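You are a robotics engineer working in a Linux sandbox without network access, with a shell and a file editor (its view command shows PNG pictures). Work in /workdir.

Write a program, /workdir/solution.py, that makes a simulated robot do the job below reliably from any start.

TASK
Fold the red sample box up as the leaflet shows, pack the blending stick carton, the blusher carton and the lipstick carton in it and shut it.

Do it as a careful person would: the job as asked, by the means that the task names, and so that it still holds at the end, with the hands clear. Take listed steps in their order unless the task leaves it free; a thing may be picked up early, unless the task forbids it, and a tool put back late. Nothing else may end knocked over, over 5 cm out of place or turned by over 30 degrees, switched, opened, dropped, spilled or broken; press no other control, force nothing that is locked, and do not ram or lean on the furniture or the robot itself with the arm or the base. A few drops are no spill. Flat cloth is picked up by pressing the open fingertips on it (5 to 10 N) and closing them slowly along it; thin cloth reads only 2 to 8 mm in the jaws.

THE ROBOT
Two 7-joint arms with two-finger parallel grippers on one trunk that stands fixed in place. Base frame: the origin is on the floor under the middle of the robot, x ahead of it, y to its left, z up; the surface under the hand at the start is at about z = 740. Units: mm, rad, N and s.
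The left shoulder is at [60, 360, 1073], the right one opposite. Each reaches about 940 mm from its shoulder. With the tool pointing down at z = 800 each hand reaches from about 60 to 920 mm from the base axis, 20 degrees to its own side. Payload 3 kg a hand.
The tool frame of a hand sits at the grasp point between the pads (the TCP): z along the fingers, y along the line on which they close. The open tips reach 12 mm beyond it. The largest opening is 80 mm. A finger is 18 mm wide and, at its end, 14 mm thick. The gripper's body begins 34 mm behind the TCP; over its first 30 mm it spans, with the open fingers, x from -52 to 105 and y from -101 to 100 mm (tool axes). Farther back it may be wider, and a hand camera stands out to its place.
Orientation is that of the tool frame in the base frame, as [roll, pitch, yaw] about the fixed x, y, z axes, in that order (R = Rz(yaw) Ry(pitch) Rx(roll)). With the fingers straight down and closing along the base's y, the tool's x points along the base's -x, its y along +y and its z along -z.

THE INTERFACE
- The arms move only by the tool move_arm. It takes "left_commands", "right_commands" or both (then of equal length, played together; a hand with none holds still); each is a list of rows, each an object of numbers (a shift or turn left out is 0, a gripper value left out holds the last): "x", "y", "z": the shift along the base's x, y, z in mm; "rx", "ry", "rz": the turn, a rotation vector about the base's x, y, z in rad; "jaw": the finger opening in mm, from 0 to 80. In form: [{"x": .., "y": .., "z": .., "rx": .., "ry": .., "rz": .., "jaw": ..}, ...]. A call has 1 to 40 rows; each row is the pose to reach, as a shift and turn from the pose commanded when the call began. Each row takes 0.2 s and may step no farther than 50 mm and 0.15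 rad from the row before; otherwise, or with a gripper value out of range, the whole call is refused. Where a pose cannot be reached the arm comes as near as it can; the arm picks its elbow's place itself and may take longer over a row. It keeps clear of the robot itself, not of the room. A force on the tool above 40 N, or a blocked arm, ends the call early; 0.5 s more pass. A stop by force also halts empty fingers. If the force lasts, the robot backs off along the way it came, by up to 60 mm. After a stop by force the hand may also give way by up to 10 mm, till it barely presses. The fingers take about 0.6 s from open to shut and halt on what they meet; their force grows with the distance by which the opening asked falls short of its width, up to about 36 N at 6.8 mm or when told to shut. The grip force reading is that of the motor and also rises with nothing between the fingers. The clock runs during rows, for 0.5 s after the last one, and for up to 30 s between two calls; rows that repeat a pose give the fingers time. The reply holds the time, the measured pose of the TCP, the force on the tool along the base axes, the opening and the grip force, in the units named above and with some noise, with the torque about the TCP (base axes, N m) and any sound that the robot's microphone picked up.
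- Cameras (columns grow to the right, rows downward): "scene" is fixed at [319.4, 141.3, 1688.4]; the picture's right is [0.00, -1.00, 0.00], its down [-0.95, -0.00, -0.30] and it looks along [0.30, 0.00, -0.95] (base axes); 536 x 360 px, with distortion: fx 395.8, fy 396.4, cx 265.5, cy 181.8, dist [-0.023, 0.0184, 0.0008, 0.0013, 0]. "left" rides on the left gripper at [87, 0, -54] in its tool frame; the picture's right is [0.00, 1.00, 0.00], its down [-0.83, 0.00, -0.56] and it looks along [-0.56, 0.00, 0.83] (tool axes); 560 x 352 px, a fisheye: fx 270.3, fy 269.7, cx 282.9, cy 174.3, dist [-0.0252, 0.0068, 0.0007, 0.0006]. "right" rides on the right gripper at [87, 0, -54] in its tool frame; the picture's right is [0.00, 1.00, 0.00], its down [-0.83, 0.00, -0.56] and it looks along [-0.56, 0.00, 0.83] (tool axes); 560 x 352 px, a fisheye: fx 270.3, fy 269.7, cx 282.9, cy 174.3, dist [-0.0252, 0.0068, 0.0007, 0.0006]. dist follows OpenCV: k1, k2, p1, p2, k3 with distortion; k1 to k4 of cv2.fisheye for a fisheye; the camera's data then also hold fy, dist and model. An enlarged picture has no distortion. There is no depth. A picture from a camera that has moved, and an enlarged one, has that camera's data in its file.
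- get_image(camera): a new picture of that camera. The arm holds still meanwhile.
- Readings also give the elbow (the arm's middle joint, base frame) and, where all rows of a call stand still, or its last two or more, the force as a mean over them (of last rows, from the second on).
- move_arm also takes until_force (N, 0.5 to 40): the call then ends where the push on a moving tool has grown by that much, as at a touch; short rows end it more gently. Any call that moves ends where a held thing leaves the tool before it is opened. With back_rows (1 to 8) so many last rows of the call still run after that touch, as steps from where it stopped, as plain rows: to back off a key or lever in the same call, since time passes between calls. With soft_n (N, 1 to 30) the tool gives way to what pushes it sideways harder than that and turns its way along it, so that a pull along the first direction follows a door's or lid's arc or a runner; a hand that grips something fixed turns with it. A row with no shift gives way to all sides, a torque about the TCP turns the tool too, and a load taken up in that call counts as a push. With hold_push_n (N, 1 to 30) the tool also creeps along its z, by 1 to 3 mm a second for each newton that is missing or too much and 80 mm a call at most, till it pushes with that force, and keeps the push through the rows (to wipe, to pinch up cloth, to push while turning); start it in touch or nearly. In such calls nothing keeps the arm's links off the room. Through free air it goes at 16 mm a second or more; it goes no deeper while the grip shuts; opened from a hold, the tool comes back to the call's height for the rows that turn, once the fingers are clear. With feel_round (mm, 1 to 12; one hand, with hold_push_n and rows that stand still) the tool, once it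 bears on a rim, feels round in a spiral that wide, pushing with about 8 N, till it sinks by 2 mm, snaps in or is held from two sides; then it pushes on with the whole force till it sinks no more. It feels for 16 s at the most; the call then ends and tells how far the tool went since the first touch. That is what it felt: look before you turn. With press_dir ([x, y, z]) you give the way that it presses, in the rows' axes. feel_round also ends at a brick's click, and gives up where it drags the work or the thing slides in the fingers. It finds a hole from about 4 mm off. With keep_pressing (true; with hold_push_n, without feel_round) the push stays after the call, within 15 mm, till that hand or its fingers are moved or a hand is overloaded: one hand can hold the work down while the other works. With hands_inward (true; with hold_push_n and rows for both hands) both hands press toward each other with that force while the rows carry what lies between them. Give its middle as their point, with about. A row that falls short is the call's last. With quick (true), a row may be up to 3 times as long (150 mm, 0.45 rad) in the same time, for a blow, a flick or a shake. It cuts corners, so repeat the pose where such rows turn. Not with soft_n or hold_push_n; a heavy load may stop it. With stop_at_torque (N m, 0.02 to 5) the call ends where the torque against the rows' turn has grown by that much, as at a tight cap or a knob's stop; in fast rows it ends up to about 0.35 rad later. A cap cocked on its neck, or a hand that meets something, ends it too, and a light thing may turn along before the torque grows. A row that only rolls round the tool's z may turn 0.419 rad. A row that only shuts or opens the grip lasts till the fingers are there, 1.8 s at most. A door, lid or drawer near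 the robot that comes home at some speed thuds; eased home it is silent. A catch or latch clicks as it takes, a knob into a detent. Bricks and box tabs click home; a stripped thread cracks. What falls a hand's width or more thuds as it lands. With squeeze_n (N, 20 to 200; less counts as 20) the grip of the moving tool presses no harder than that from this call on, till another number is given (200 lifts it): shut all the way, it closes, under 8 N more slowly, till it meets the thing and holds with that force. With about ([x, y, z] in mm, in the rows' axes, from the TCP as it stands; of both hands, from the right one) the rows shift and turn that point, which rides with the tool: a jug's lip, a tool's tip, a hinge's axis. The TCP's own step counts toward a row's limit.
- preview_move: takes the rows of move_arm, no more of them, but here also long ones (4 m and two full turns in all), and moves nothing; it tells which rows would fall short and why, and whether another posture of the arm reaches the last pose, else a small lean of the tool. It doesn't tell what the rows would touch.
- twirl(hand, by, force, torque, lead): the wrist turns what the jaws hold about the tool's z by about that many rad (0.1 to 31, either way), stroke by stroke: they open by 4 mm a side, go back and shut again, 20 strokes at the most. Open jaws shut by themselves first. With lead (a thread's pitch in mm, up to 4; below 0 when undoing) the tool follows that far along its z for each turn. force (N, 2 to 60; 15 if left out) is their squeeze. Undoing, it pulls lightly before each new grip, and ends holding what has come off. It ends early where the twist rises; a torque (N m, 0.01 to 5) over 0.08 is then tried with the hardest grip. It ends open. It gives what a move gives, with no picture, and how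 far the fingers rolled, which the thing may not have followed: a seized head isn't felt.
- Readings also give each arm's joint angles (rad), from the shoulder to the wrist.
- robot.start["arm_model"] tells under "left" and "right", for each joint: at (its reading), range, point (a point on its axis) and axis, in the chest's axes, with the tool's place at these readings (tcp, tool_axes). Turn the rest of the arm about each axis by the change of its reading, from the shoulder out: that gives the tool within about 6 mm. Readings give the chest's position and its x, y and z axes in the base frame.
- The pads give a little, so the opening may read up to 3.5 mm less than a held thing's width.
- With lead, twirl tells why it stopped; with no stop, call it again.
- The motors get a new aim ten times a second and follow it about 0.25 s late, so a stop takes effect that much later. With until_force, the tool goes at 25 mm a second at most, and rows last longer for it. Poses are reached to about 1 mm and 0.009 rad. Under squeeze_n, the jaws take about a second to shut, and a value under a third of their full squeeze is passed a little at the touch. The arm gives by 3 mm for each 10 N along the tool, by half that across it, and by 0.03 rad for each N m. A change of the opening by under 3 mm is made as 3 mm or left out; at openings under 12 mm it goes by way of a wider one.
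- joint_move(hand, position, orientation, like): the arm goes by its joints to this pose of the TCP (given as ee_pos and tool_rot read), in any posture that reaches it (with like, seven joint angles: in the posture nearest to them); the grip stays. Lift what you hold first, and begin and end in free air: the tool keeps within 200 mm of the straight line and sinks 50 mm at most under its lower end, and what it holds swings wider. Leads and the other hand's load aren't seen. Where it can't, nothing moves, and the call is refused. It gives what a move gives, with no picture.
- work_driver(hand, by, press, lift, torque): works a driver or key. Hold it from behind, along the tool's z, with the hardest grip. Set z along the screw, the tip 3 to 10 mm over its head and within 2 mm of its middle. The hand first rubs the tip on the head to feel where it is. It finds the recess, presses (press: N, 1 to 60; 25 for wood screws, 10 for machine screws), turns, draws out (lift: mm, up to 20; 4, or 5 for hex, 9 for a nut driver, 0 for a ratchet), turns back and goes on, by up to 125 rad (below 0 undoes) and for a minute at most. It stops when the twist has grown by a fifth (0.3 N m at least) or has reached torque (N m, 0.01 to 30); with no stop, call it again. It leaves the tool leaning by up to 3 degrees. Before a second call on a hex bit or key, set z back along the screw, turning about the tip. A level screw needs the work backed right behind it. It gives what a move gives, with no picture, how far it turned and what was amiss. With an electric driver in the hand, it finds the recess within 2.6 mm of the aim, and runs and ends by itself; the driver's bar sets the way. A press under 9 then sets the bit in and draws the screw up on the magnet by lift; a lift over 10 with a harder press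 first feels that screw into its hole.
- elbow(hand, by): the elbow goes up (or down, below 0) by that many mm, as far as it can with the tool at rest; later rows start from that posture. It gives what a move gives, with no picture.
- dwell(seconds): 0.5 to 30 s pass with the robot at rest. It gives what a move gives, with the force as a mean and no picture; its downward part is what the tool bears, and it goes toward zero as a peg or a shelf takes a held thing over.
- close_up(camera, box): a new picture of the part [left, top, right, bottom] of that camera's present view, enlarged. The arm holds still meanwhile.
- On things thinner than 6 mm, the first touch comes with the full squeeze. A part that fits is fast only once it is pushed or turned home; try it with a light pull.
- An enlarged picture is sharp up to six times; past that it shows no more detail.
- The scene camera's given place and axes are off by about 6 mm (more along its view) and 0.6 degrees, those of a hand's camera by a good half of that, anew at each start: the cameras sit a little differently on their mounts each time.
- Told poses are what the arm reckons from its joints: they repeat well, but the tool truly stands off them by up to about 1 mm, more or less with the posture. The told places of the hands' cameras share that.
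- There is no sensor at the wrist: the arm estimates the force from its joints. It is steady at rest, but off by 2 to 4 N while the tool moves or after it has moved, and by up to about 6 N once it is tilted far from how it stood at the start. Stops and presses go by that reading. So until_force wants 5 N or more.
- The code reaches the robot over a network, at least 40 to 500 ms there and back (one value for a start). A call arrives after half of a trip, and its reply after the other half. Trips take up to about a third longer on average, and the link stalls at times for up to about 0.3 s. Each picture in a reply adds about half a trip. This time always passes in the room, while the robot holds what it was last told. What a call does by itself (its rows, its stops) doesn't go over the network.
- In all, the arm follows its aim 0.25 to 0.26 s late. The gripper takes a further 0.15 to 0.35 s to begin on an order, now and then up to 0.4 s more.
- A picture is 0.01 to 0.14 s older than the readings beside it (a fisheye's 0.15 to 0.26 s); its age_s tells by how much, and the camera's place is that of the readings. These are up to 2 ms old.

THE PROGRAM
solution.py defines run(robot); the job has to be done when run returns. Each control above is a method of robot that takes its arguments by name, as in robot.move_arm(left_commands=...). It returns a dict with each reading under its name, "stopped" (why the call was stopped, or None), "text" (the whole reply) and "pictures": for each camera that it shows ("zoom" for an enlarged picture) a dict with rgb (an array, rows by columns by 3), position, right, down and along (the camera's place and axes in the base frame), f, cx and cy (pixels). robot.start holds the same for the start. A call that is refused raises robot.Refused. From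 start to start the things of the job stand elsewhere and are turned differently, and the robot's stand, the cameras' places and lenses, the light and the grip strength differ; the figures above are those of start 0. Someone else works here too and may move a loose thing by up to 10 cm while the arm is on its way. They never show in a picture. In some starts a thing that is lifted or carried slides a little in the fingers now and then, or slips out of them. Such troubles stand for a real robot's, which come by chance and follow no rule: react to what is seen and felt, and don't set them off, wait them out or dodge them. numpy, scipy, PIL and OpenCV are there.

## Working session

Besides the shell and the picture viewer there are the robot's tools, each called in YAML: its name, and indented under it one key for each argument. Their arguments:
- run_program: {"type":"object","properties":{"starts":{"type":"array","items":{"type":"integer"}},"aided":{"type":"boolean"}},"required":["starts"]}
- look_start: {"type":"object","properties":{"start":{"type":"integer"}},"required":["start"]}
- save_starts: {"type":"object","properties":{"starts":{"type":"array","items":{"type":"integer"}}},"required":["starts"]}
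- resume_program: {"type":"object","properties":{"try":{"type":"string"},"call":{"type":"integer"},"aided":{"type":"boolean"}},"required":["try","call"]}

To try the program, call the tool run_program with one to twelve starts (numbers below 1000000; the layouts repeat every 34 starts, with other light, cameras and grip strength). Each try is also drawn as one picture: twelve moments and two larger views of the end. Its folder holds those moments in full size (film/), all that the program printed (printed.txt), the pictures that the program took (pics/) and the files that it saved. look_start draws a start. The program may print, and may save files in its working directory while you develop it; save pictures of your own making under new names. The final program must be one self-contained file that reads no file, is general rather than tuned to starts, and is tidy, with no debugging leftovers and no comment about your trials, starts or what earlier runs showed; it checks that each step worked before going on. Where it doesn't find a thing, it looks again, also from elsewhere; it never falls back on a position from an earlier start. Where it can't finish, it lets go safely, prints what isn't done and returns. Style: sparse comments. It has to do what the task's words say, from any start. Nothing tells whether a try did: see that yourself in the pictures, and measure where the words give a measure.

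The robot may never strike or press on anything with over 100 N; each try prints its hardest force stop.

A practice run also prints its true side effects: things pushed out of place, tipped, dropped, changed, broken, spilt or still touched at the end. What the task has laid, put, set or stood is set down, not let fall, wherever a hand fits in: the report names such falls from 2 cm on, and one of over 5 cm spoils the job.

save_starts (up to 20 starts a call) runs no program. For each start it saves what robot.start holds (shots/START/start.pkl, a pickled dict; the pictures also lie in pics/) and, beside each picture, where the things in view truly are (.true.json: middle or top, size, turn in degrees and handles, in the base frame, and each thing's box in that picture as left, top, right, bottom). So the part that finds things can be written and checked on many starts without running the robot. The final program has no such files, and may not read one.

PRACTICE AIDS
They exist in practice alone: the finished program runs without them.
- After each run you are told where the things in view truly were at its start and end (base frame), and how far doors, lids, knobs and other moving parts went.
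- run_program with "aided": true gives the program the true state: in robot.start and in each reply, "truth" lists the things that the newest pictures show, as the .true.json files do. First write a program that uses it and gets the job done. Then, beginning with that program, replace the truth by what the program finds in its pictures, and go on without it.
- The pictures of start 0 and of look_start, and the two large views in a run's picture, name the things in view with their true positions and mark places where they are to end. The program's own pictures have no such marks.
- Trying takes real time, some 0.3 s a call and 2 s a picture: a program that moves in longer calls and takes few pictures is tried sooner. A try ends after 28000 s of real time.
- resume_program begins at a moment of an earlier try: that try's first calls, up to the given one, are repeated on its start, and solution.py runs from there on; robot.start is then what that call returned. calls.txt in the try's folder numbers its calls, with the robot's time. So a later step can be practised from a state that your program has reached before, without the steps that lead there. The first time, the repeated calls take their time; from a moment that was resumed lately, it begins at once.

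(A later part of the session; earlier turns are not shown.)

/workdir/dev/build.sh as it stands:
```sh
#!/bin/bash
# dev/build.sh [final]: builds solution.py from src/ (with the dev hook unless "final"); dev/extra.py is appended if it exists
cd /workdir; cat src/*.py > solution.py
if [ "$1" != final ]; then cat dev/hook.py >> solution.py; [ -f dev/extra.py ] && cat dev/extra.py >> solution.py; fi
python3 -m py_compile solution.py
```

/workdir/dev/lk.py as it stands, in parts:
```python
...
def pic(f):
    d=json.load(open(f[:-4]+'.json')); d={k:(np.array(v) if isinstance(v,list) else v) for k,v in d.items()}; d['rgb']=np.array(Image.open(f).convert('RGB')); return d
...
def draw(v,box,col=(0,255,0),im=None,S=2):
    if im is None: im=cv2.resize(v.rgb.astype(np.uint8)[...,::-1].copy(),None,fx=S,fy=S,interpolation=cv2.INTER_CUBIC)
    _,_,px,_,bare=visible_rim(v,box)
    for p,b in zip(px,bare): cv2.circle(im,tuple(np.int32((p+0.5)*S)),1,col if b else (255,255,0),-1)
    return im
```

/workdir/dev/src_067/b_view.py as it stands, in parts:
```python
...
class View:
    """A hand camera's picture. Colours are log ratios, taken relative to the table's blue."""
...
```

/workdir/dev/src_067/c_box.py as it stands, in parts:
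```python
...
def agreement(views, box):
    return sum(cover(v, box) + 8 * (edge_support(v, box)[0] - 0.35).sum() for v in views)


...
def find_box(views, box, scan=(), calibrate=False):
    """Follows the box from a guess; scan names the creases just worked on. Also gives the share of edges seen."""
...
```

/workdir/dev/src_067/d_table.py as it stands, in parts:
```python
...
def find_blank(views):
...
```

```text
truly, parts that move: red sample box right side turns from 90 (shut) to 0 (open) degrees: 0 at the start, 0 to 146.5 on the way, 89.4 at the end; red sample box right back ear turns from 90 (shut) to 0 (open) degrees: 0 at the start, -27.9 to 154.9 on the way, 90.1 at the end; red sample box left lid wing turns from 90 (shut) to 0 (open) degrees: 0 at the start, 0 to 162.1 on the way, 96.4 at the end; red sample box left back ear turns from 90 (shut) to 0 (open) degrees: 0 at the start, -27.9 to 159.5 on the way, 89.3 at the end; red sample box right front ear turns from 90 (shut) to 0 (open) degrees: -0 at the start, -27.9 to 158 on the way, 89.5 at the end; red sample box right lid wing turns from 90 (shut) to 0 (open) degrees: 0 at the start, 0 to 161.3 on the way, 95.8 at the end; red sample box back wall turns from 90 (shut) to 0 (open) degrees: -0 at the start, -0.6 to 90.6 on the way, 87.2 at the end; red sample box left side turns from 90 (shut) to 0 (open) degrees: 0 at the start, -0.6 to 146.6 on the way, 89.5 at the end

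start 3436: the program ran to its end; ended at 1167 s after 724 calls; force stops 0; side effects: none; picture: runs/068_start3436/film.png
truly, at the start (base frame, mm): red sample box middle [589.0, -31.0, 741.0], turned -80.0 degrees; blending stick carton middle [674.0, 237.0, 750.0], turned 163.0 degrees; red sample box inside top [591.0, -31.0, 743.0], turned -80.0 degrees; blusher carton middle [610.0, -230.0, 749.0], turned -75.0 degrees; lipstick carton middle [814.0, -206.0, 751.0], turned 167.0 degrees; red sample box left front ear middle [491.0, 66.0, 741.0], turned to -0.0 degrees (shut 90.0, open 0.0); red sample box left side middle [570.0, 80.0, 741.0], turned to 0.0 degrees (shut 90.0, open 0.0); red sample box left back ear middle [646.0, 93.0, 741.0], turned to 0.0 degrees (shut 90.0, open 0.0); red sample box front wall middle [512.0, -45.0, 741.0], turned to -0.0 degrees (shut 90.0, open 0.0); red sample box wall top middle [488.0, -49.0, 741.0], turned to -0.0 degrees (shut 90.0, open 0.0); red sample box inner wall middle [464.0, -53.0, 741.0], turned to -0.0 degrees (shut 90.0, open 0.0); gold applicator head middle [607.0, 344.0, 762.0], turned -78.0 degrees; red sample box right front ear middle [530.0, -156.0, 741.0], turned to -0.0 degrees (shut 90.0, open 0.0); red sample box left lid wing middle [723.0, 96.0, 741.0], turned to 0.0 degrees (shut 90.0, open 0.0); red sample box back wall middle [667.0, -18.0, 741.0], turned to -0.0 degrees (shut 90.0, open 0.0); red sample box right side middle [609.0, -143.0, 741.0], turned to 0.0 degrees (shut 90.0, open 0.0)
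truly, at the end (base frame, mm): red sample box middle [534.0, -81.0, 741.0], turned -2.0 degrees; red sample box inside top [534.0, -79.0, 743.0], turned -2.0 degrees; red sample box wall top middle [532.0, -134.0, 785.0], turned to 79.6 degrees (shut 90.0, open 0.0); red sample box front wall middle [532.0, -138.0, 763.0], turned to 89.4 degrees (shut 90.0, open 0.0); red sample box inner wall middle [532.0, -131.0, 765.0], turned to 99.3 degrees (shut 90.0, open 0.0); red sample box lid middle [534.0, -76.0, 782.0], turned to 92.9 degrees (shut 90.0, open 0.0); red sample box left side middle [442.0, -78.0, 763.0], turned to 89.4 degrees (shut 90.0, open 0.0); red sample box right side middle [625.0, -84.0, 763.0], turned to 89.4 degrees (shut 90.0, open 0.0); red sample box back wall middle [536.0, -24.0, 763.0], turned to 89.6 degrees (shut 90.0, open 0.0); gold applicator head middle [607.0, 344.0, 762.0], turned -78.0 degrees; gold applicator head middle [688.0, 347.0, 762.0], turned -96.0 degrees; gold applicator head middle [605.0, 408.0, 762.0], turned -91.0 degrees; gold applicator head middle [692.0, 409.0, 762.0], turned -100.0 degrees; red cap middle [565.0, 504.0, 752.0], turned 0.0 degrees
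truly, parts that move: red sample box left front ear turns from 90 (shut) to 0 (open) degrees: -0 at the start, -27.9 to 159.7 on the way, 89.5 at the end; red sample box left side turns from 90 (shut) to 0 (open) degrees: 0 at the start, -0.3 to 146.5 on the way, 89.4 at the end; red sample box left back ear turns from 90 (shut) to 0 (open) degrees: 0 at the start, -27.9 to 157.3 on the way, 89.5 at the end; red sample box front wall turns from 90 (shut) to 0 (open) degrees: -0 at the start, -0.1 to 90.8 on the way, 89.4 at the end; red sample box wall top turns from 90 (shut) to 0 (open) degrees: -0 at the start, -0 to 98.8 on the way, 79.6 at the end; red sample box inner wall turns from 90 (shut) to 0 (open) degrees: -0 at the start, -0 to 108.2 on the way, 99.3 at the end; red sample box right front ear turns from 90 (shut) to 0 (open) degrees: -0 at the start, -24.8 to 156.1 on the way, 89.5 at the end; red sample box left lid wing turns from 90 (shut) to 0 (open) degrees: 0 at the start, -0.2 to 160.1 on the way, 95 at the end

start 3441: the program ran to its end; ended at 1086 s after 608 calls; force stops 0; side effects: none; picture: runs/068_start3441/film.png
truly, at the start (base frame, mm): red sample box middle [608.0, -89.0, 741.0], turned -78.0 degrees; blending stick carton middle [620.0, 241.0, 750.0], turned -70.0 degrees; red sample box inside top [610.0, -88.0, 743.0], turned -78.0 degrees; blusher carton middle [590.0, -381.0, 749.0], turned 86.0 degrees; lipstick carton middle [706.0, -313.0, 751.0], turned 180.0 degrees; red sample box left front ear middle [506.0, 4.0, 741.0], turned to -0.0 degrees (shut 90.0, open 0.0); red sample box left side middle [584.0, 22.0, 741.0], turned to 0.0 degrees (shut 90.0, open 0.0); red sample box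 left back ear middle [660.0, 38.0, 741.0], turned to 0.0 degrees (shut 90.0, open 0.0); red sample box wall top middle [508.0, -111.0, 741.0], turned to -0.0 degrees (shut 90.0, open 0.0); red sample box front wall middle [532.0, -105.0, 741.0], turned to -0.0 degrees (shut 90.0, open 0.0); red sample box inner wall middle [484.0, -116.0, 741.0], turned to 0.0 degrees (shut 90.0, open 0.0); red sample box right front ear middle [554.0, -216.0, 741.0], turned to -0.0 degrees (shut 90.0, open 0.0); red sample box back wall middle [685.0, -72.0, 741.0], turned to -0.0 degrees (shut 90.0, open 0.0); red sample box left lid wing middle [736.0, 45.0, 741.0], turned to 0.0 degrees (shut 90.0, open 0.0); red sample box right side middle [633.0, -199.0, 741.0], turned to 0.0 degrees (shut 90.0, open 0.0); gold applicator head middle [607.0, 344.0, 762.0], turned -78.0 degrees
truly, at the end (base frame, mm): red sample box middle [533.0, -80.0, 741.0], turned -1.0 degrees; blending stick carton middle [636.0, 243.0, 750.0], turned -90.0 degrees; red sample box inside top [533.0, -79.0, 743.0], turned -1.0 degrees; blusher carton middle [617.0, -351.0, 749.0], turned 0.0 degrees; lipstick carton middle [706.0, -313.0, 751.0], turned 180.0 degrees; red sample box wall top middle [532.0, -134.0, 785.0], turned to 83.9 degrees (shut 90.0, open 0.0); red sample box lid flap middle [537.0, 121.0, 791.0], turned to 67.6 degrees (shut 90.0, open 0.0); red sample box front wall middle [532.0, -137.0, 763.0], turned to 89.3 degrees (shut 90.0, open 0.0); red sample box inner wall middle [532.0, -130.0, 764.0], turned to 95.1 degrees (shut 90.0, open 0.0); red sample box right lid wing middle [622.0, 66.0, 778.0], turned to 92.5 degrees (shut 90.0, open 0.0); red sample box lid middle [536.0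, 69.0, 762.0], turned to -0.0 degrees (shut 90.0, open 0.0); red sample box left lid wing middle [450.0, 69.0, 778.0], turned to 95.4 degrees (shut 90.0, open 0.0); red sample box right side middle [625.0, -82.0, 763.0], turned to 88.7 degrees (shut 90.0, open 0.0); red sample box left side middle [441.0, -79.0, 763.0], turned to 88.9 degrees (shut 90.0, open 0.0); red sample box right back ear middle [602.0, -28.0, 763.0], turned to 88.8 degrees (shut 90.0, open 0.0); red sample box left back ear middle [467.0, -25.0, 763.0], turned to 88.2 degrees (shut 90.0, open 0.0)
truly, parts that move: red sample box left front ear turns from 90 (shut) to 0 (open) degrees: -0 at the start, -39.1 to 158.1 on the way, 89.5 at the end; red sample box left side turns from 90 (shut) to 0 (open) degrees: 0 at the start, -0.8 to 149.2 on the way, 88.9 at the end; red sample box left back ear turns from 90 (shut) to 0 (open) degrees: 0 at the start, -39.1 to 155.4 on the way, 88.2 at the end; red sample box wall top turns from 90 (shut) to 0 (open) degrees: -0 at the start, -0 to 98.8 on the way, 83.9 at the end; red sample box front wall turns from 90 (shut) to 0 (open) degrees: -0 at the start, -0.1 to 90.8 on the way, 89.3 at the end; red sample box inner wall turns from 90 (shut) to 0 (open) degrees: 0 at the start, 0 to 106.4 on the way, 95.1 at the end; red sample box right front ear turns from 90 (shut) to 0 (open) degrees: -0 at the start, -22.5 to 158 on the way, 89.5 at the end; red sample box back wall turns from 90 (shut) to 0 (open) degrees: -0 at the start, -0.5 to 86.4 on the way, 12.7 at the end
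Not done: fold the box, pack the cartons, shut the box (the flap would not stay in place).

start 3446: the program ran to its end; ended at 1114 s after 707 calls; force stops 0; side effects: none; picture: runs/068_start3446/film.png
truly, at the start (base frame, mm): red sample box middle [583.0, -67.0, 741.0], turned 117.0 degrees; blending stick carton middle [736.0, 179.0, 750.0], turned 42.0 degrees; red sample box inside top [581.0, -68.0, 743.0], turned 117.0 degrees; blusher carton middle [774.0, -281.0, 749.0], turned -89.0 degrees; lipstick carton middle [512.0, -338.0, 751.0], turned -143.0 degrees; red sample box left lid wing middle [492.0, -228.0, 741.0], turned to 0.0 degrees (shut 90.0, open 0.0); red sample box left back ear middle [564.0, -203.0, 741.0], turned to 0.0 degrees (shut 90.0, open 0.0); red sample box lid middle [448.0, -135.0, 741.0], turned to -0.0 degrees (shut 90.0, open 0.0); red sample box left side middle [634.0, -168.0, 741.0], turned to 0.0 degrees (shut 90.0, open 0.0); red sample box right front ear middle [603.0, 70.0, 741.0], turned to -0.0 degrees (shut 90.0, open 0.0); red sample box lid flap middle [387.0, -166.0, 741.0], turned to -0.0 degrees (shut 90.0, open 0.0); red sample box back wall middle [513.0, -102.0, 741.0], turned to -0.0 degrees (shut 90.0, open 0.0); gold applicator head middle [607.0, 344.0, 762.0], turned -78.0 degrees; red sample box right side middle [531.0, 34.0, 741.0], turned to 0.0 degrees (shut 90.0, open 0.0); gold applicator head middle [688.0, 347.0, 762.0], turned -96.0 degrees; red sample box right back ear middle [462.0, -1.0, 741.0], turned to 0.0 degrees (shut 90.0, open 0.0)
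truly, at the end (base frame, mm): red sample box middle [533.0, -85.0, 741.0], turned -3.0 degrees; red sample box inside top [533.0, -83.0, 743.0], turned -3.0 degrees; red sample box wall top middle [531.0, -138.0, 785.0], turned to 79.9 degrees (shut 90.0, open 0.0); red sample box lid flap middle [531.0, -130.0, 768.0], turned to 86.7 degrees (shut 90.0, open 0.0); red sample box front wall middle [530.0, -141.0, 763.0], turned to 89.4 degrees (shut 90.0, open 0.0); red sample box inner wall middle [531.0, -134.0, 765.0], turned to 99.0 degrees (shut 90.0, open 0.0); red sample box lid middle [533.0, -77.0, 785.0], turned to 92.7 degrees (shut 90.0, open 0.0); red sample box right side middle [625.0, -89.0, 763.0], turned to 89.4 degrees (shut 90.0, open 0.0); red sample box left side middle [441.0, -80.0, 763.0], turned to 89.4 degrees (shut 90.0, open 0.0); red sample box back wall middle [536.0, -27.0, 763.0], turned to 87.0 degrees (shut 90.0, open 0.0); gold applicator head middle [607.0, 344.0, 762.0], turned -78.0 degrees; gold applicator head middle [688.0, 347.0, 762.0], turned -96.0 degrees; gold applicator head middle [605.0, 408.0, 762.0], turned -91.0 degrees; gold applicator head middle [692.0, 409.0, 762.0], turned -100.0 degrees; red cap middle [565.0, 504.0, 752.0], turned 0.0 degrees
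truly, parts that move: red sample box left lid wing turns from 90 (shut) to 0 (open) degrees: 0 at the start, 0 to 160.5 on the way, 95.3 at the end; red sample box left back ear turns from 90 (shut) to 0 (open) degrees: 0 at the start, -27.9 to 157.6 on the way, 89.3 at the end; red sample box lid turns from 90 (shut) to 0 (open) degrees: -0 at the start, -3.2 to 92.7 on the way, 92.7 at the end; red sample box left side turns from 90 (shut) to 0 (open) degrees: 0 at the start, -0.6 to 146.5 on the way, 89.4 at the end; red sample box right front ear turns from 90 (shut) to 0 (open) degrees: -0 at the start, -21 to 157.8 on the way, 89.5 at the end; red sample box lid flap turns from 90 (shut) to 0 (open) degrees: -0 at the start, -0 to 110.6 on the way, 86.7 at the end; red sample box back wall turns from 90 (shut) to 0 (open) degrees: -0 at the start, -0.5 to 90.6 on the way, 87 at the end; red sample box right side turns from 90 (shut) to 0 (open) degrees: 0 at the start, 0 to 143.5 on the way, 89.4 at the end

start 3452: the program ran to its end; ended at 1291 s after 701 calls; force stops 0; side effects: none; picture: runs/068_start3452/film.png
truly, at the start (base frame, mm): red sample box middle [634.0, 7.0, 741.0], turned -85.0 degrees; blending stick carton middle [543.0, 192.0, 750.0], turned 139.0 degrees; red sample box inside top [635.0, 7.0, 743.0], turned -85.0 degrees; blusher carton middle [662.0, -215.0, 749.0], turned -88.0 degrees; lipstick carton middle [815.0, -235.0, 751.0], turned -89.0 degrees; red sample box left side middle [623.0, 120.0, 741.0], turned to 0.0 degrees (shut 90.0, open 0.0); red sample box left back ear middle [700.0, 127.0, 741.0], turned to 0.0 degrees (shut 90.0, open 0.0); red sample box left front ear middle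 [543.0, 112.0, 741.0], turned to -0.0 degrees (shut 90.0, open 0.0); gold applicator head middle [607.0, 394.0, 762.0], turned -78.0 degrees; red sample box left lid wing middle [777.0, 123.0, 741.0], turned to 0.0 degrees (shut 90.0, open 0.0); gold applicator head middle [688.0, 397.0, 762.0], turned -96.0 degrees; red sample box right front ear middle [564.0, -113.0, 741.0], turned to -0.0 degrees (shut 90.0, open 0.0); red sample box right side middle [644.0, -106.0, 741.0], turned to 0.0 degrees (shut 90.0, open 0.0); red sample box back wall middle [712.0, 14.0, 741.0], turned to -0.0 degrees (shut 90.0, open 0.0); red sample box front wall middle [556.0, 0.0, 741.0], turned to -0.0 degrees (shut 90.0, open 0.0); gold applicator head middle [605.0, 458.0, 762.0], turned -91.0 degrees
truly, at the end (base frame, mm): red sample box inside top [531.0, -64.0, 743.0], turned -3.0 degrees; red sample box wall top middle [529.0, -120.0, 785.0], turned to 79.1 degrees (shut 90.0, open 0.0); red sample box lid flap middle [529.0, -111.0, 768.0], turned to 86.7 degrees (shut 90.0, open 0.0); red sample box front wall middle [529.0, -123.0, 763.0], turned to 89.4 degrees (shut 90.0, open 0.0); red sample box inner wall middle [529.0, -116.0, 765.0], turned to 99.8 degrees (shut 90.0, open 0.0); red sample box lid middle [532.0, -59.0, 785.0], turned to 92.7 degrees (shut 90.0, open 0.0); red sample box left lid wing middle [446.0, -58.0, 769.0], turned to 94.5 degrees (shut 90.0, open 0.0); red sample box left side middle [440.0, -62.0, 763.0], turned to 89.4 degrees (shut 90.0, open 0.0); red sample box right side middle [623.0, -70.0, 763.0], turned to 89.4 degrees (shut 90.0, open 0.0); red sample box back wall middle [534.0, -9.0, 763.0], turned to 87.0 degrees (shut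 90.0, open 0.0); gold applicator head middle [607.0, 394.0, 762.0], turned -78.0 degrees; gold applicator head middle [688.0, 397.0, 762.0], turned -96.0 degrees; gold applicator head middle [605.0, 458.0, 762.0], turned -91.0 degrees; gold applicator head middle [692.0, 459.0, 762.0], turned -100.0 degrees
truly, parts that move: red sample box left side turns from 90 (shut) to 0 (open) degrees: 0 at the start, -0.2 to 146.6 on the way, 89.4 at the end; red sample box left back ear turns from 90 (shut) to 0 (open) degrees: 0 at the start, -27.9 to 156.9 on the way, 89.3 at the end; red sample box left front ear turns from 90 (shut) to 0 (open) degrees: -0 at the start, -28 to 158.1 on the way, 89.5 at the end; red sample box left lid wing turns from 90 (shut) to 0 (open) degrees: 0 at the start, -0.2 to 159.2 on the way, 94.5 at the end; red sample box right front ear turns from 90 (shut) to 0 (open) degrees: -0 at the start, -18 to 156.8 on the way, 89.5 at the end; red sample box right side turns from 90 (shut) to 0 (open) degrees: 0 at the start, 0 to 142.4 on the way, 89.4 at the end; red sample box back wall turns from 90 (shut) to 0 (open) degrees: -0 at the start, -0.5 to 90.6 on the way, 87 at the end; red sample box front wall turns from 90 (shut) to 0 (open) degrees: -0 at the start, -0 to 91 on the way, 89.4 at the end

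start 3459: the program ran to its end; ended at 1339 s after 739 calls; force stops 0; side effects: none; picture: runs/068_start3459/film.png
truly, at the start (base frame, mm): red sample box middle [630.0, 118.0, 741.0], turned -142.0 degrees; blending stick carton middle [751.0, 290.0, 750.0], turned 166.0 degrees; red sample box inside top [631.0, 116.0, 743.0], turned -142.0 degrees; blusher carton middle [554.0, -105.0, 749.0], turned -146.0 degrees; lipstick carton middle [637.0, -177.0, 751.0], turned 100.0 degrees; red sample box inner wall middle [551.0, 217.0, 741.0], turned to 0.0 degrees (shut 90.0, open 0.0); red sample box wall top middle [566.0, 198.0, 741.0], turned to -0.0 degrees (shut 90.0, open 0.0); red sample box front wall middle [581.0, 179.0, 741.0], turned to -0.0 degrees (shut 90.0, open 0.0); red sample box right lid wing middle [646.0, -67.0, 741.0], turned to 0.0 degrees (shut 90.0, open 0.0); red sample box right back ear middle [590.0, -13.0, 741.0], turned to 0.0 degrees (shut 90.0, open 0.0); red sample box left front ear middle [669.0, 251.0, 741.0], turned to -0.0 degrees (shut 90.0, open 0.0); red sample box right front ear middle [492.0, 110.0, 741.0], turned to -0.0 degrees (shut 90.0, open 0.0); red sample box right side middle [542.0, 47.0, 741.0], turned to 0.0 degrees (shut 90.0, open 0.0); gold applicator head middle [557.0, 494.0, 762.0], turned -78.0 degrees; red sample box left side middle [719.0, 188.0, 741.0], turned to 0.0 degrees (shut 90.0, open 0.0); gold applicator head middle [638.0, 497.0, 762.0], turned -96.0 degrees
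truly, at the end (base frame, mm): red sample box inside top [482.0, -67.0, 743.0], turned -2.0 degrees; red sample box wall top middle [481.0, -122.0, 785.0], turned to 81.4 degrees (shut 90.0, open 0.0); red sample box lid flap middle [481.0, -114.0, 768.0], turned to 86.6 degrees (shut 90.0, open 0.0); red sample box front wall middle [480.0, -125.0, 763.0], turned to 89.4 degrees (shut 90.0, open 0.0); red sample box inner wall middle [481.0, -118.0, 764.0], turned to 97.6 degrees (shut 90.0, open 0.0); red sample box lid middle [483.0, -61.0, 785.0], turned to 92.8 degrees (shut 90.0, open 0.0); red sample box left side middle [391.0, -65.0, 763.0], turned to 89.4 degrees (shut 90.0, open 0.0); red sample box right side middle [574.0, -71.0, 763.0], turned to 89.4 degrees (shut 90.0, open 0.0); red sample box back wall middle [484.0, -11.0, 763.0], turned to 87.0 degrees (shut 90.0, open 0.0); gold applicator head middle [557.0, 494.0, 762.0], turned -78.0 degrees
truly, parts that move: red sample box inner wall turns from 90 (shut) to 0 (open) degrees: 0 at the start, 0 to 102.7 on the way, 97.6 at the end; red sample box wall top turns from 90 (shut) to 0 (open) degrees: -0 at the start, -0 to 98.7 on the way, 81.4 at the end; red sample box front wall turns from 90 (shut) to 0 (open) degrees: -0 at the start, -0.1 to 90.8 on the way, 89.4 at the end; red sample box right lid wing turns from 90 (shut) to 0 (open) degrees: 0 at the start, 0 to 162.4 on the way, 96.5 at the end; red sample box right back ear turns from 90 (shut) to 0 (open) degrees: 0 at the start, -26.9 to 155.8 on the way, 89.3 at the end; red sample box left front ear turns from 90 (shut) to 0 (open) degrees: -0 at the start, -33.5 to 158.8 on the way, 89.5 at the end; red sample box right front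 ear turns from 90 (shut) to 0 (open) degrees: -0 at the start, -27 to 155.3 on the way, 89.5 at the end; red sample box right side turns from 90 (shut) to 0 (open) degrees: 0 at the start, 0 to 145.7 on the way, 89.4 at the end

start 3462: the program ran to its end; ended at 1219 s after 709 calls; force stops 0; side effects: none; picture: runs/068_start3462/film.png
truly, at the start (base frame, mm): red sample box middle [695.0, -213.0, 741.0], turned 5.0 degrees; blending stick carton middle [576.0, 107.0, 750.0], turned 166.0 degrees; red sample box inside top [695.0, -211.0, 743.0], turned 5.0 degrees; blusher carton middle [512.0, -379.0, 749.0], turned -143.0 degrees; lipstick carton middle [496.0, -245.0, 751.0], turned -45.0 degrees; red sample box lid flap middle [678.0, 6.0, 741.0], turned to 0.0 degrees (shut 90.0, open 0.0); gold applicator head middle [688.0, 297.0, 762.0], turned -96.0 degrees; gold applicator head middle [607.0, 294.0, 762.0], turned -78.0 degrees; red sample box lid middle [683.0, -62.0, 741.0], turned to -0.0 degrees (shut 90.0, open 0.0); red sample box left lid wing middle [581.0, -68.0, 741.0], turned to 0.0 degrees (shut 90.0, open 0.0); gold applicator head middle [692.0, 359.0, 762.0], turned -100.0 degrees; red sample box right lid wing middle [785.0, -52.0, 741.0], turned to 0.0 degrees (shut 90.0, open 0.0); gold applicator head middle [605.0, 358.0, 762.0], turned -91.0 degrees; red sample box left front ear middle [589.0, -302.0, 741.0], turned to -0.0 degrees (shut 90.0, open 0.0); red sample box back wall middle [689.0, -135.0, 741.0], turned to -0.0 degrees (shut 90.0, open 0.0); red sample box left back ear middle [577.0, -145.0, 741.0], turned to 0.0 degrees (shut 90.0, open 0.0)
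truly, at the end (base frame, mm): red sample box inside top [529.0, -133.0, 743.0], turned -4.0 degrees; red sample box wall top middle [526.0, -188.0, 785.0], turned to 80.2 degrees (shut 90.0, open 0.0); red sample box front wall middle [526.0, -191.0, 763.0], turned to 89.4 degrees (shut 90.0, open 0.0); red sample box inner wall middle [526.0, -184.0, 765.0], turned to 98.7 degrees (shut 90.0, open 0.0); red sample box lid flap middle [526.0, -180.0, 763.0], turned to 86.4 degrees (shut 90.0, open 0.0); red sample box lid middle [530.0, -128.0, 783.0], turned to 93.5 degrees (shut 90.0, open 0.0); red sample box left lid wing middle [445.0, -125.0, 767.0], turned to 97.0 degrees (shut 90.0, open 0.0); red sample box left side middle [438.0, -129.0, 763.0], turned to 89.4 degrees (shut 90.0, open 0.0); red sample box right side middle [621.0, -140.0, 763.0], turned to 89.4 degrees (shut 90.0, open 0.0); red sample box back wall middle [533.0, -77.0, 763.0], turned to 88.7 degrees (shut 90.0, open 0.0); gold applicator head middle [607.0, 294.0, 762.0], turned -78.0 degrees; gold applicator head middle [688.0, 297.0, 762.0], turned -96.0 degrees; gold applicator head middle [605.0, 358.0, 762.0], turned -91.0 degrees; gold applicator head middle [692.0, 359.0, 762.0], turned -100.0 degrees; red cap middle [565.0, 454.0, 752.0], turned 0.0 degrees
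truly, parts that move: red sample box lid flap turns from 90 (shut) to 0 (open) degrees: 0 at the start, 0 to 107.3 on the way, 86.4 at the end; red sample box lid turns from 90 (shut) to 0 (open) degrees: -0 at the start, -3.2 to 93.5 on the way, 93.5 at the end; red sample box left lid wing turns from 90 (shut) to 0 (open) degrees: 0 at the start, 0 to 163.1 on the way, 97 at the end; red sample box right lid wing turns from 90 (shut) to 0 (open) degrees: 0 at the start, 0 to 162.4 on the way, 96.4 at the end; red sample box left front ear turns from 90 (shut) to 0 (open) degrees: -0 at the start, -27.9 to 157.4 on the way, 89.5 at the end; red sample box back wall turns from 90 (shut) to 0 (open) degrees: -0 at the start, -0.3 to 90.6 on the way, 88.7 at the end; red sample box left back ear turns from 90 (shut) to 0 (open) degrees: 0 at the start, -27.9 to 156.6 on the way, 89.4 at the end; red sample box left side turns from 90 (shut) to 0 (open) degrees: 0 at the start, -0.2 to 146.5 on the way, 89.4 at the end
```

```bash
cd /workdir
ls runs/068_start3441 runs/068_start3441/pics | tail -30; tail -30 runs/068_start3441/calls.txt | cut -c1-200; cat dev/resume.py dev/lk.py
```

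```text
506_left.json
506_left.png
522_right.json
522_right.png
523_left.json
523_left.png
552_right.json
552_right.png
553_left.json
553_left.png
577_right.json
577_right.png
578_left.json
578_left.png
599_right.json
599_right.png
600_left.json
600_left.png
621_right.json
621_right.png
622_left.json
622_left.png
643_right.json
643_right.png
644_left.json
644_left.png
664_right.json
664_right.png
665_left.json
665_left.png
579 1033.2 s dwell
580 1035.1 s move_arm
581 1037.5 s move_arm
582 1039.1 s move_arm
583 1040.7 s move_arm
584 1041.9 s dwell
585 1042.2 s get_image
586 1042.6 s get_image
587 1045.7 s move_arm
588 1046.7 s joint_move
589 1047.8 s move_arm
590 1048.9 s joint_move
591 1050.9 s move_arm
592 1051.8 s joint_move
593 1053.0 s move_arm
594 1054.0 s joint_move
595 1055.2 s move_arm
596 1056.9 s move_arm
597 1058.1 s move_arm
598 1062.1 s move_arm
599 1064.4 s move_arm
600 1073.2 s dwell
601 1075.5 s move_arm
602 1077.9 s move_arm
603 1079.5 s move_arm
604 1081.0 s move_arm
605 1082.3 s dwell
606 1082.5 s get_image
607 1083.0 s get_image
608 1086.3 s move_arm
#!/usr/bin/env python3
# dev/resume.py RUN N "statements using job": builds solution.py that goes on from state_N (resume at call N-2)
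import sys,pickle,base64,zlib,os,subprocess,numpy as np
run,n,body=sys.argv[1],int(sys.argv[2]),sys.argv[3]
st=pickle.load(open(f'runs/{run}/state_{n}.pkl','rb'))
tp=f'runs/{run}/table.pkl'
tb=pickle.load(open(tp,'rb')) if os.path.exists(tp) else dict(near=430,right=-400,room=np.full((280,447),200.),obstacles=np.zeros((280,447),bool),top=np.ones((280,447),bool))
tb['room']=tb['room'].astype(np.float32)
blob=base64.b64encode(zlib.compress(pickle.dumps((st,tb)))).decode()
open('dev/extra.py','w').write(f'''
def _work(job):
    import base64,zlib
    st,tb=_pickle.loads(zlib.decompress(base64.b64decode("{blob}")))
    job.__dict__.update(st); job.table=Table.__new__(Table); job.table.__dict__.update(tb); _N[0]={n-2}
    hands=job.hands; hands.frame(job.box['x'],job.box['y'],job.box['yaw'])
'''+''.join('    '+l+'\n' for l in body.split('\n'))+'Job.work=_work\n')
subprocess.run(['dev/build.sh']); print('resume at call',n-2)
import glob,json,pickle,os,re,time
exec(''.join(open(f).read() for f in sorted(glob.glob('/workdir/src/*.py'))))
from PIL import Image
K={'side+':'rs','side-':'ls','front ear+':'rfe','front ear-':'lfe','back ear+':'rbe','back ear-':'lbe','front wall':'fw','wall top':'wt','inner wall':'iw','back wall':'bw','lid':'l','flap':'lf','wing+':'rlw','wing-':'llw'}
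def sh(n): return (''.join(w[0] for w in n[14:].split()) or 'box') if n.startswith('red sample box') else n
def pic(f):
    d=json.load(open(f[:-4]+'.json')); d={k:(np.array(v) if isinstance(v,list) else v) for k,v in d.items()}; d['rgb']=np.array(Image.open(f).convert('RGB')); return d
def states(run): return sorted(int(re.findall(r'state_(\d+)',f)[0]) for f in glob.glob(f'/workdir/runs/{run}/state_*.pkl'))
def state(run,n): return pickle.load(open(f'/workdir/runs/{run}/state_{n}.pkl','rb'))
def looks(run,n,k=2):
    R=[json.loads(l) for l in open(f'/workdir/runs/{run}/log.jsonl')]; G=[r['n'] for r in R if r['control']=='get_image']
    P=sorted((f for f in glob.glob(f'/workdir/runs/{run}/pics/*.png') if re.match(r'\d+_(left|right|scene)',os.path.basename(f))),key=lambda f:int(os.path.basename(f).split('_')[0]))[-len(G):]
    S=states(run); st=state(run,min([m for m in S if m>=n] or S[-1:])); i=G.index(n); T={}
    for r in R:
        if r['n']<=n and r['truth']: t=r['truth']; T.update({sh(x['name']):x for x in (t['things'] if isinstance(t,dict) else t)})
    vs=[]
    for f in P[i-k+1:i+1]:
        c=f[:-4].split('_')[-1]; vs.append(View(c,pic(f),st['blue'][c],st['mount'][c])); vs[-1].file=f
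    prev=[m for m in S if m<n]
    return vs,st,(state(run,prev[-1]) if prev else None),T
def true_box(b,T):
    b=dict(b); b.update({n:T[k]['now'] for n,k in K.items() if k in T}); b.update(x=T['box']['centre'][0],y=T['box']['centre'][1],yaw=T['box']['yaw']); return b
def draw(v,box,col=(0,255,0),im=None,S=2):
    if im is None: im=cv2.resize(v.rgb.astype(np.uint8)[...,::-1].copy(),None,fx=S,fy=S,interpolation=cv2.INTER_CUBIC)
    _,_,px,_,bare=visible_rim(v,box)
    for p,b in zip(px,bare): cv2.circle(im,tuple(np.int32((p+0.5)*S)),1,col if b else (255,255,0),-1)
    return im
```

View /workdir/runs/068_start3441/film.png

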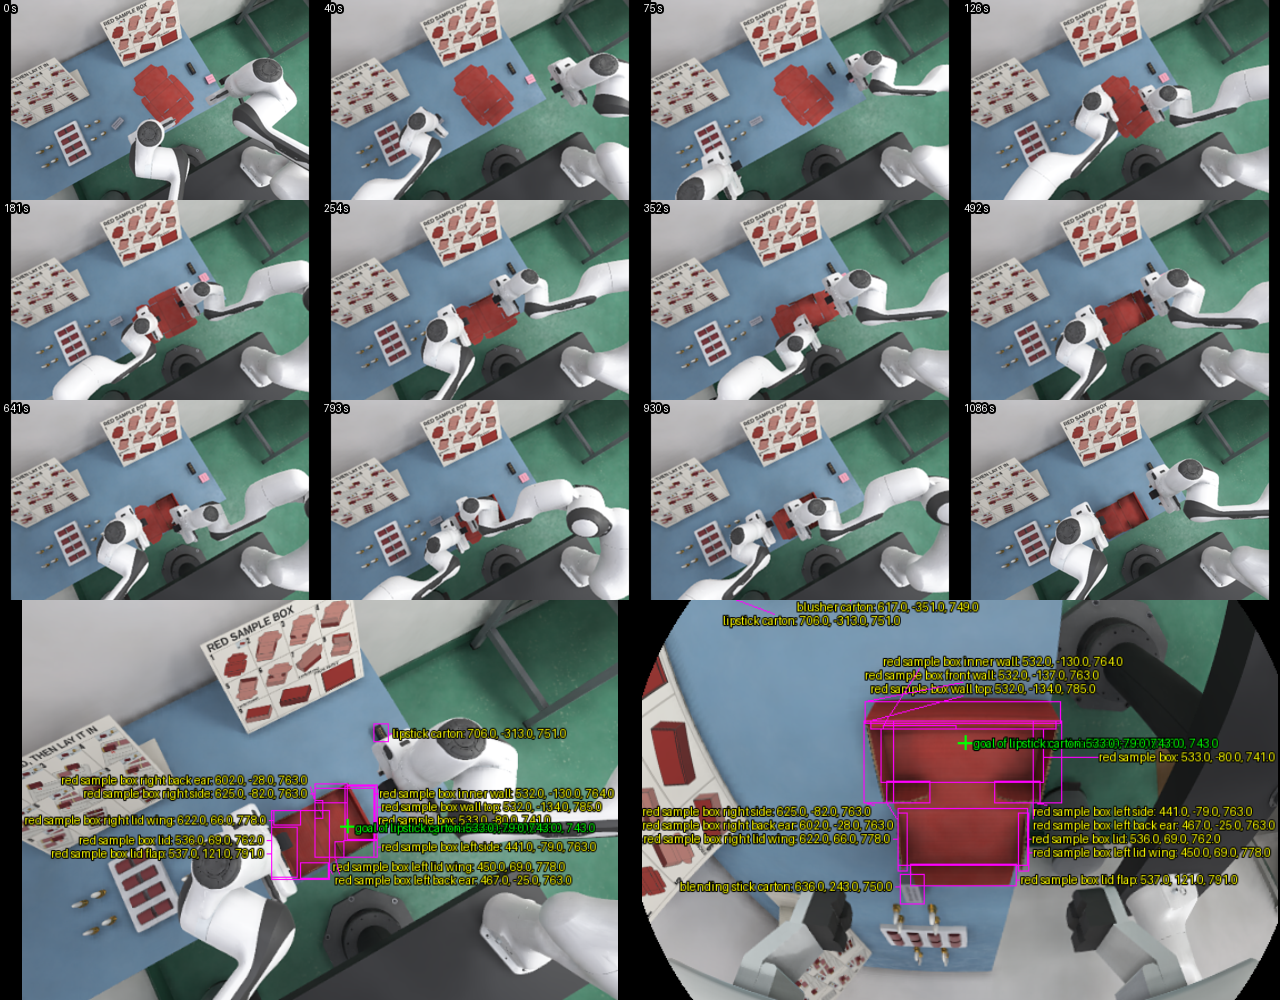

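```bash
cd /workdir && ls runs/068_start3441/pics | grep png | tr '\n' ' '; cat > /tmp/a.py <<'EOF'
exec(open('/workdir/dev/lk.py').read())
run='068_start3441'
P=sorted((f for f in glob.glob(f'/workdir/runs/{run}/pics/*.png') if re.match(r'\d+_(left|right)',os.path.basename(f))),key=lambda f:int(os.path.basename(f).split('_')[0]))
P=[p for p in P if not os.path.basename(p).startswith('000')]
blue={};vs=[]
for f in P[:6]:
    c=f[:-4].split('_')[-1]; vs.append(View(c,pic(f),blue.get(c))); blue.setdefault(c,vs[-1].blue)
b=find_blank(vs); print({k:round(b[k],1) for k in 'x y yaw'.split()})
mount={v.camera:v.mount for v in vs}
def V2(i): return [View(f[:-4].split('_')[-1],pic(f),blue[f[:-4].split('_')[-1]],mount[f[:-4].split('_')[-1]]) for f in P[i:i+2 or None]]
box={**b,'x':533,'y':-79,'yaw':-1,'side+':89,'side-':89,'front ear+':89,'front ear-':89,'back ear+':89,'back ear-':89,'front wall':89,'wall top':80,'inner wall':97,'back wall':10,'lid':0,'wing+':97,'wing-':97,'flap':0}
for i in (-10,-8,-6,-4,-2):
    v=V2(i); box,q=find_box(v,box,['flap']); print(P[i][-14:],round(q,2),{k:round(box[k],1) for k in ('x','y','yaw','back wall','lid','flap','wing+','wing-')})
    print('   ',[int(agreement(v,{**box,'flap':a})-agreement(v,box)) for a in range(40,116,5)])
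pickle.dump((blue,mount,P,box),open('/tmp/3441.pkl','wb'))
ims=[draw(x,box) for x in v]; cv2.imwrite('/workdir/pics/m.png',np.vstack(ims))
EOF
python3 /tmp/a.py
```

```text
000_left.png 000_right.png 000_scene.png 009_right.png 010_left.png 014_right.png 015_left.png 019_right.png 020_left.png 025_left.png 041_left.png 047_right.png 063_right.png 068_right.png 069_left.png 089_right.png 090_left.png 108_right.png 109_left.png 128_right.png 129_left.png 147_right.png 148_left.png 185_right.png 186_left.png 218_right.png 219_left.png 241_right.png 242_left.png 264_right.png 265_left.png 283_right.png 284_left.png 306_right.png 307_left.png 332_right.png 333_left.png 366_right.png 367_left.png 387_right.png 388_left.png 408_right.png 409_left.png 426_right.png 427_left.png 448_right.png 449_left.png 469_right.png 470_left.png 505_right.png 506_left.png 522_right.png 523_left.png 552_right.png 553_left.png 577_right.png 578_left.png 599_right.png 600_left.png 621_right.png 622_left.png 643_right.png 644_left.png 664_right.png 665_left.png {'x': np.float64(608.4), 'y': np.float64(-87.3), 'yaw': np.float64(-77.6)}
/577_right.png 0.92 {'x': np.float64(535.4), 'y': np.float64(-76.1), 'yaw': np.float64(-0.4), 'back wall': np.float64(11.0), 'lid': 0, 'flap': np.float64(38.3), 'wing+': np.float64(96.9), 'wing-': np.float64(97.1)}
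    [-7, -918, -1590, -2294, -2839, -2839, -2857, -2890, -2912, -2916, -2927, -2917, -2919, -2921, -2918, -2915]
/599_right.png 0.81 {'x': np.float64(535.0), 'y': np.float64(-76.9), 'yaw': np.float64(-0.9), 'back wall': np.float64(12.2), 'lid': 0, 'flap': np.float64(108.0), 'wing+': np.float64(96.6), 'wing-': np.float64(97.0)}
    [-2121, -1435, -725, -98, -10, -33, -33, -19, -11, -11, -14, -14, -8, -2, 0, 0]
/621_right.png 0.92 {'x': np.float64(534.9), 'y': np.float64(-77.3), 'yaw': np.float64(-0.8), 'back wall': np.float64(17.5), 'lid': 0, 'flap': np.float64(47.7), 'wing+': np.float64(96.7), 'wing-': np.float64(97.1)}
    [-1353, -564, -166, -28, -28, -28, -28, -28, -28, -28, -39, -60, -70, -80, -91, -91]
/643_right.png 0.94 {'x': np.float64(535.0), 'y': np.float64(-77.6), 'yaw': np.float64(-1.1), 'back wall': np.float64(16.7), 'lid': 0, 'flap': np.float64(43.7), 'wing+': np.float64(96.9), 'wing-': np.float64(97.5)}
    [-729, 188, -848, -853, -874, -874, -874, -874, -874, -874, -885, -905, -916, -926, -936, -936]
/664_right.png 0.95 {'x': np.float64(534.8), 'y': np.float64(-78.3), 'yaw': np.float64(-0.9), 'back wall': np.float64(14.9), 'lid': 0, 'flap': np.float64(49.4), 'wing+': np.float64(97.9), 'wing-': np.float64(98.0)}
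    [-1805, -922, 84, 92, 342, 141, 89, 88, 88, 80, 61, 47, 33, 22, 16, 13]
```

View /workdir/pics/m.png

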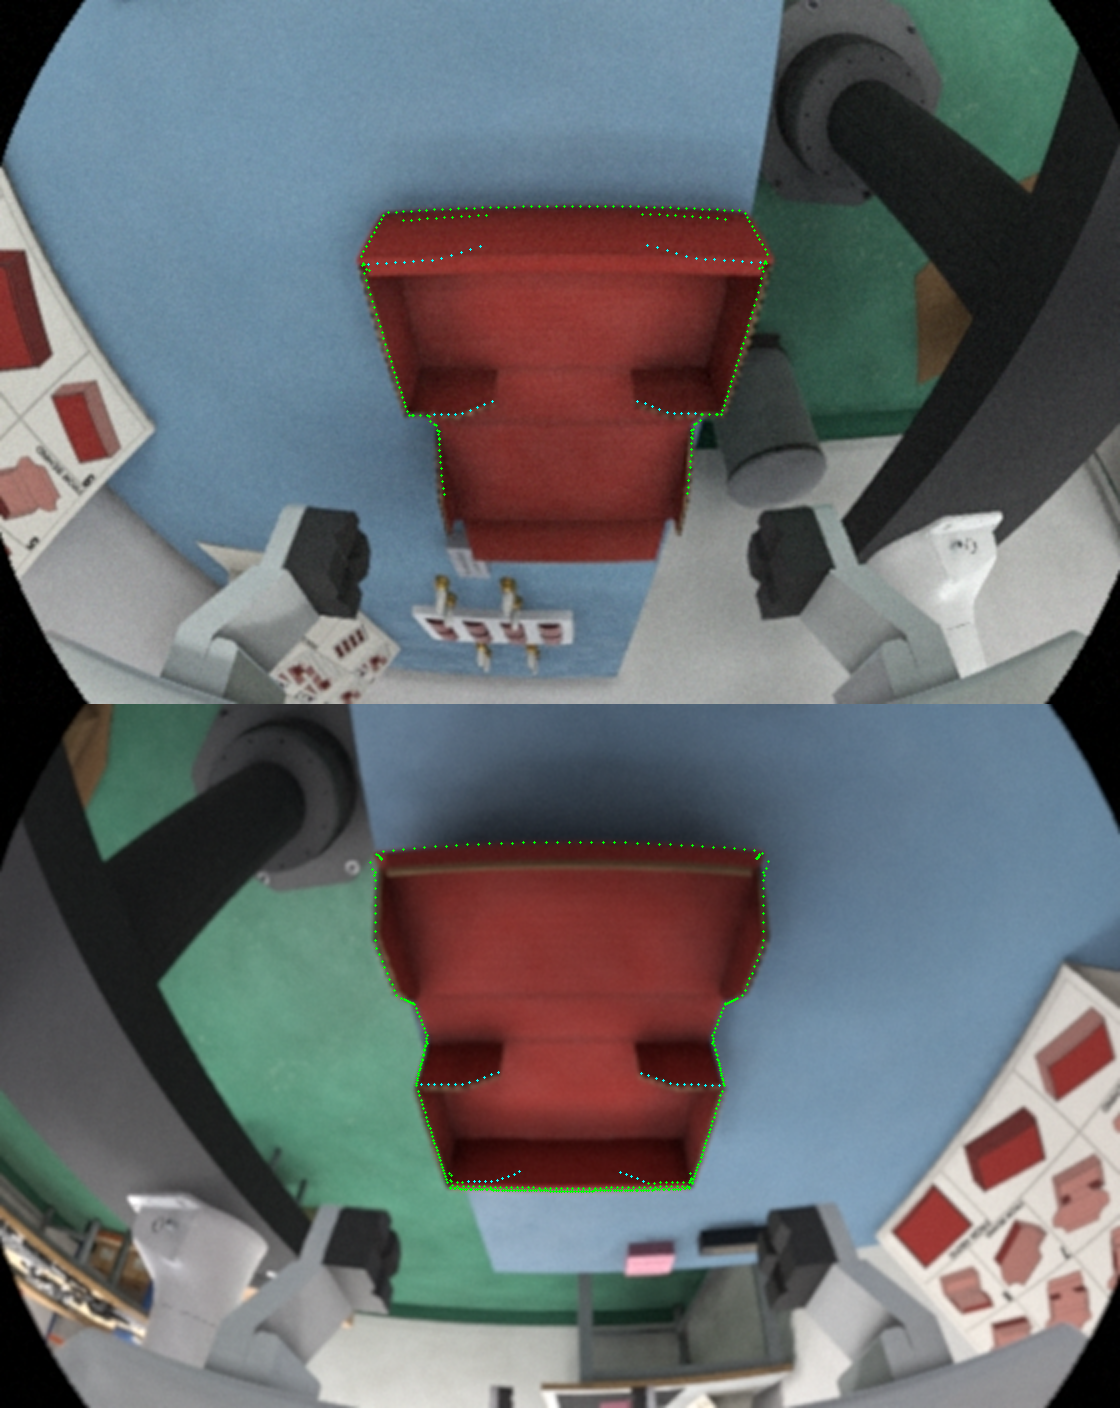

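```bash
cd /workdir && ls runs/068_start3443/pics | grep png | sed 's/.png//' | tr '\n' ' '; echo; awk '{print $1,$2,$4,$5,$6,$7,$8,$9,$10}' runs/068_start3443/calls.txt | grep -v -E "^[0-9]+ [0-9.]+ (move_arm|joint_move|dwell|get_image) *$" | head; ls runs/068_start3443 runs/068_start3443/film; cat runs/068_start3443/printed.txt; cat dev/mont.py
```

```text
000_left 000_right 000_scene 009_right 010_left 014_right 015_left 019_right 020_left 025_left 041_left 047_right 062_right 068_right 084_right 088_right 090_left 1000_right 1001_left 1003_right 1021_right 1022_left 1043_right 1053_right 1054_left 108_right 109_left 128_right 129_left 149_right 150_left 168_right 169_left 187_right 188_left 206_right 207_left 244_right 245_left 262_right 263_left 294_right 295_left 316_right 317_left 338_right 339_left 357_right 358_left 379_right 380_left 405_right 406_left 442_right 443_left 667_right 668_left 684_right 685_left 705_right 706_left 725_right 726_left 743_right 744_left 764_right 765_left 785_right 786_left 820_right 821_left 849_right 850_left 874_right 875_left 895_right 896_left 913_right 914_left 933_right 934_left 938_left 951_left 955_right 956_left 960_right 974_right 978_right 979_left 983_right 995_right 
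runs/068_start3443:
calls.txt
film
film.png
pics
printed.txt
solution.py

runs/068_start3443/film:
00_0s.png
01_53s.png
02_113s.png
03_181s.png
04_280s.png
05_433s.png
06_664s.png
07_818s.png
08_1005s.png
09_1241s.png
10_1606s.png
11_1899s.png
import sys,cv2,numpy as np,os
def mont(files,cols,out,scale=1.0):
    ims=[]
    for f in files:
        im=cv2.imread(f); im=cv2.resize(im,None,fx=scale,fy=scale,interpolation=cv2.INTER_CUBIC if scale>1 else cv2.INTER_AREA); cv2.putText(im,os.path.basename(f)[:-4],(3,14),0,0.45,(0,255,255),1); ims.append(im)
    h=max(i.shape[0] for i in ims); w=max(i.shape[1] for i in ims); rows=-(-len(ims)//cols)
    W=np.zeros((rows*h,cols*w,3),np.uint8)
    for k,i in enumerate(ims): W[k//cols*h:k//cols*h+i.shape[0],k%cols*w:k%cols*w+i.shape[1]]=i
    cv2.imwrite(out,W)
if __name__=='__main__': mont(sys.argv[3:],int(sys.argv[1]),'/workdir/pics/m.png',float(sys.argv[2]))
```

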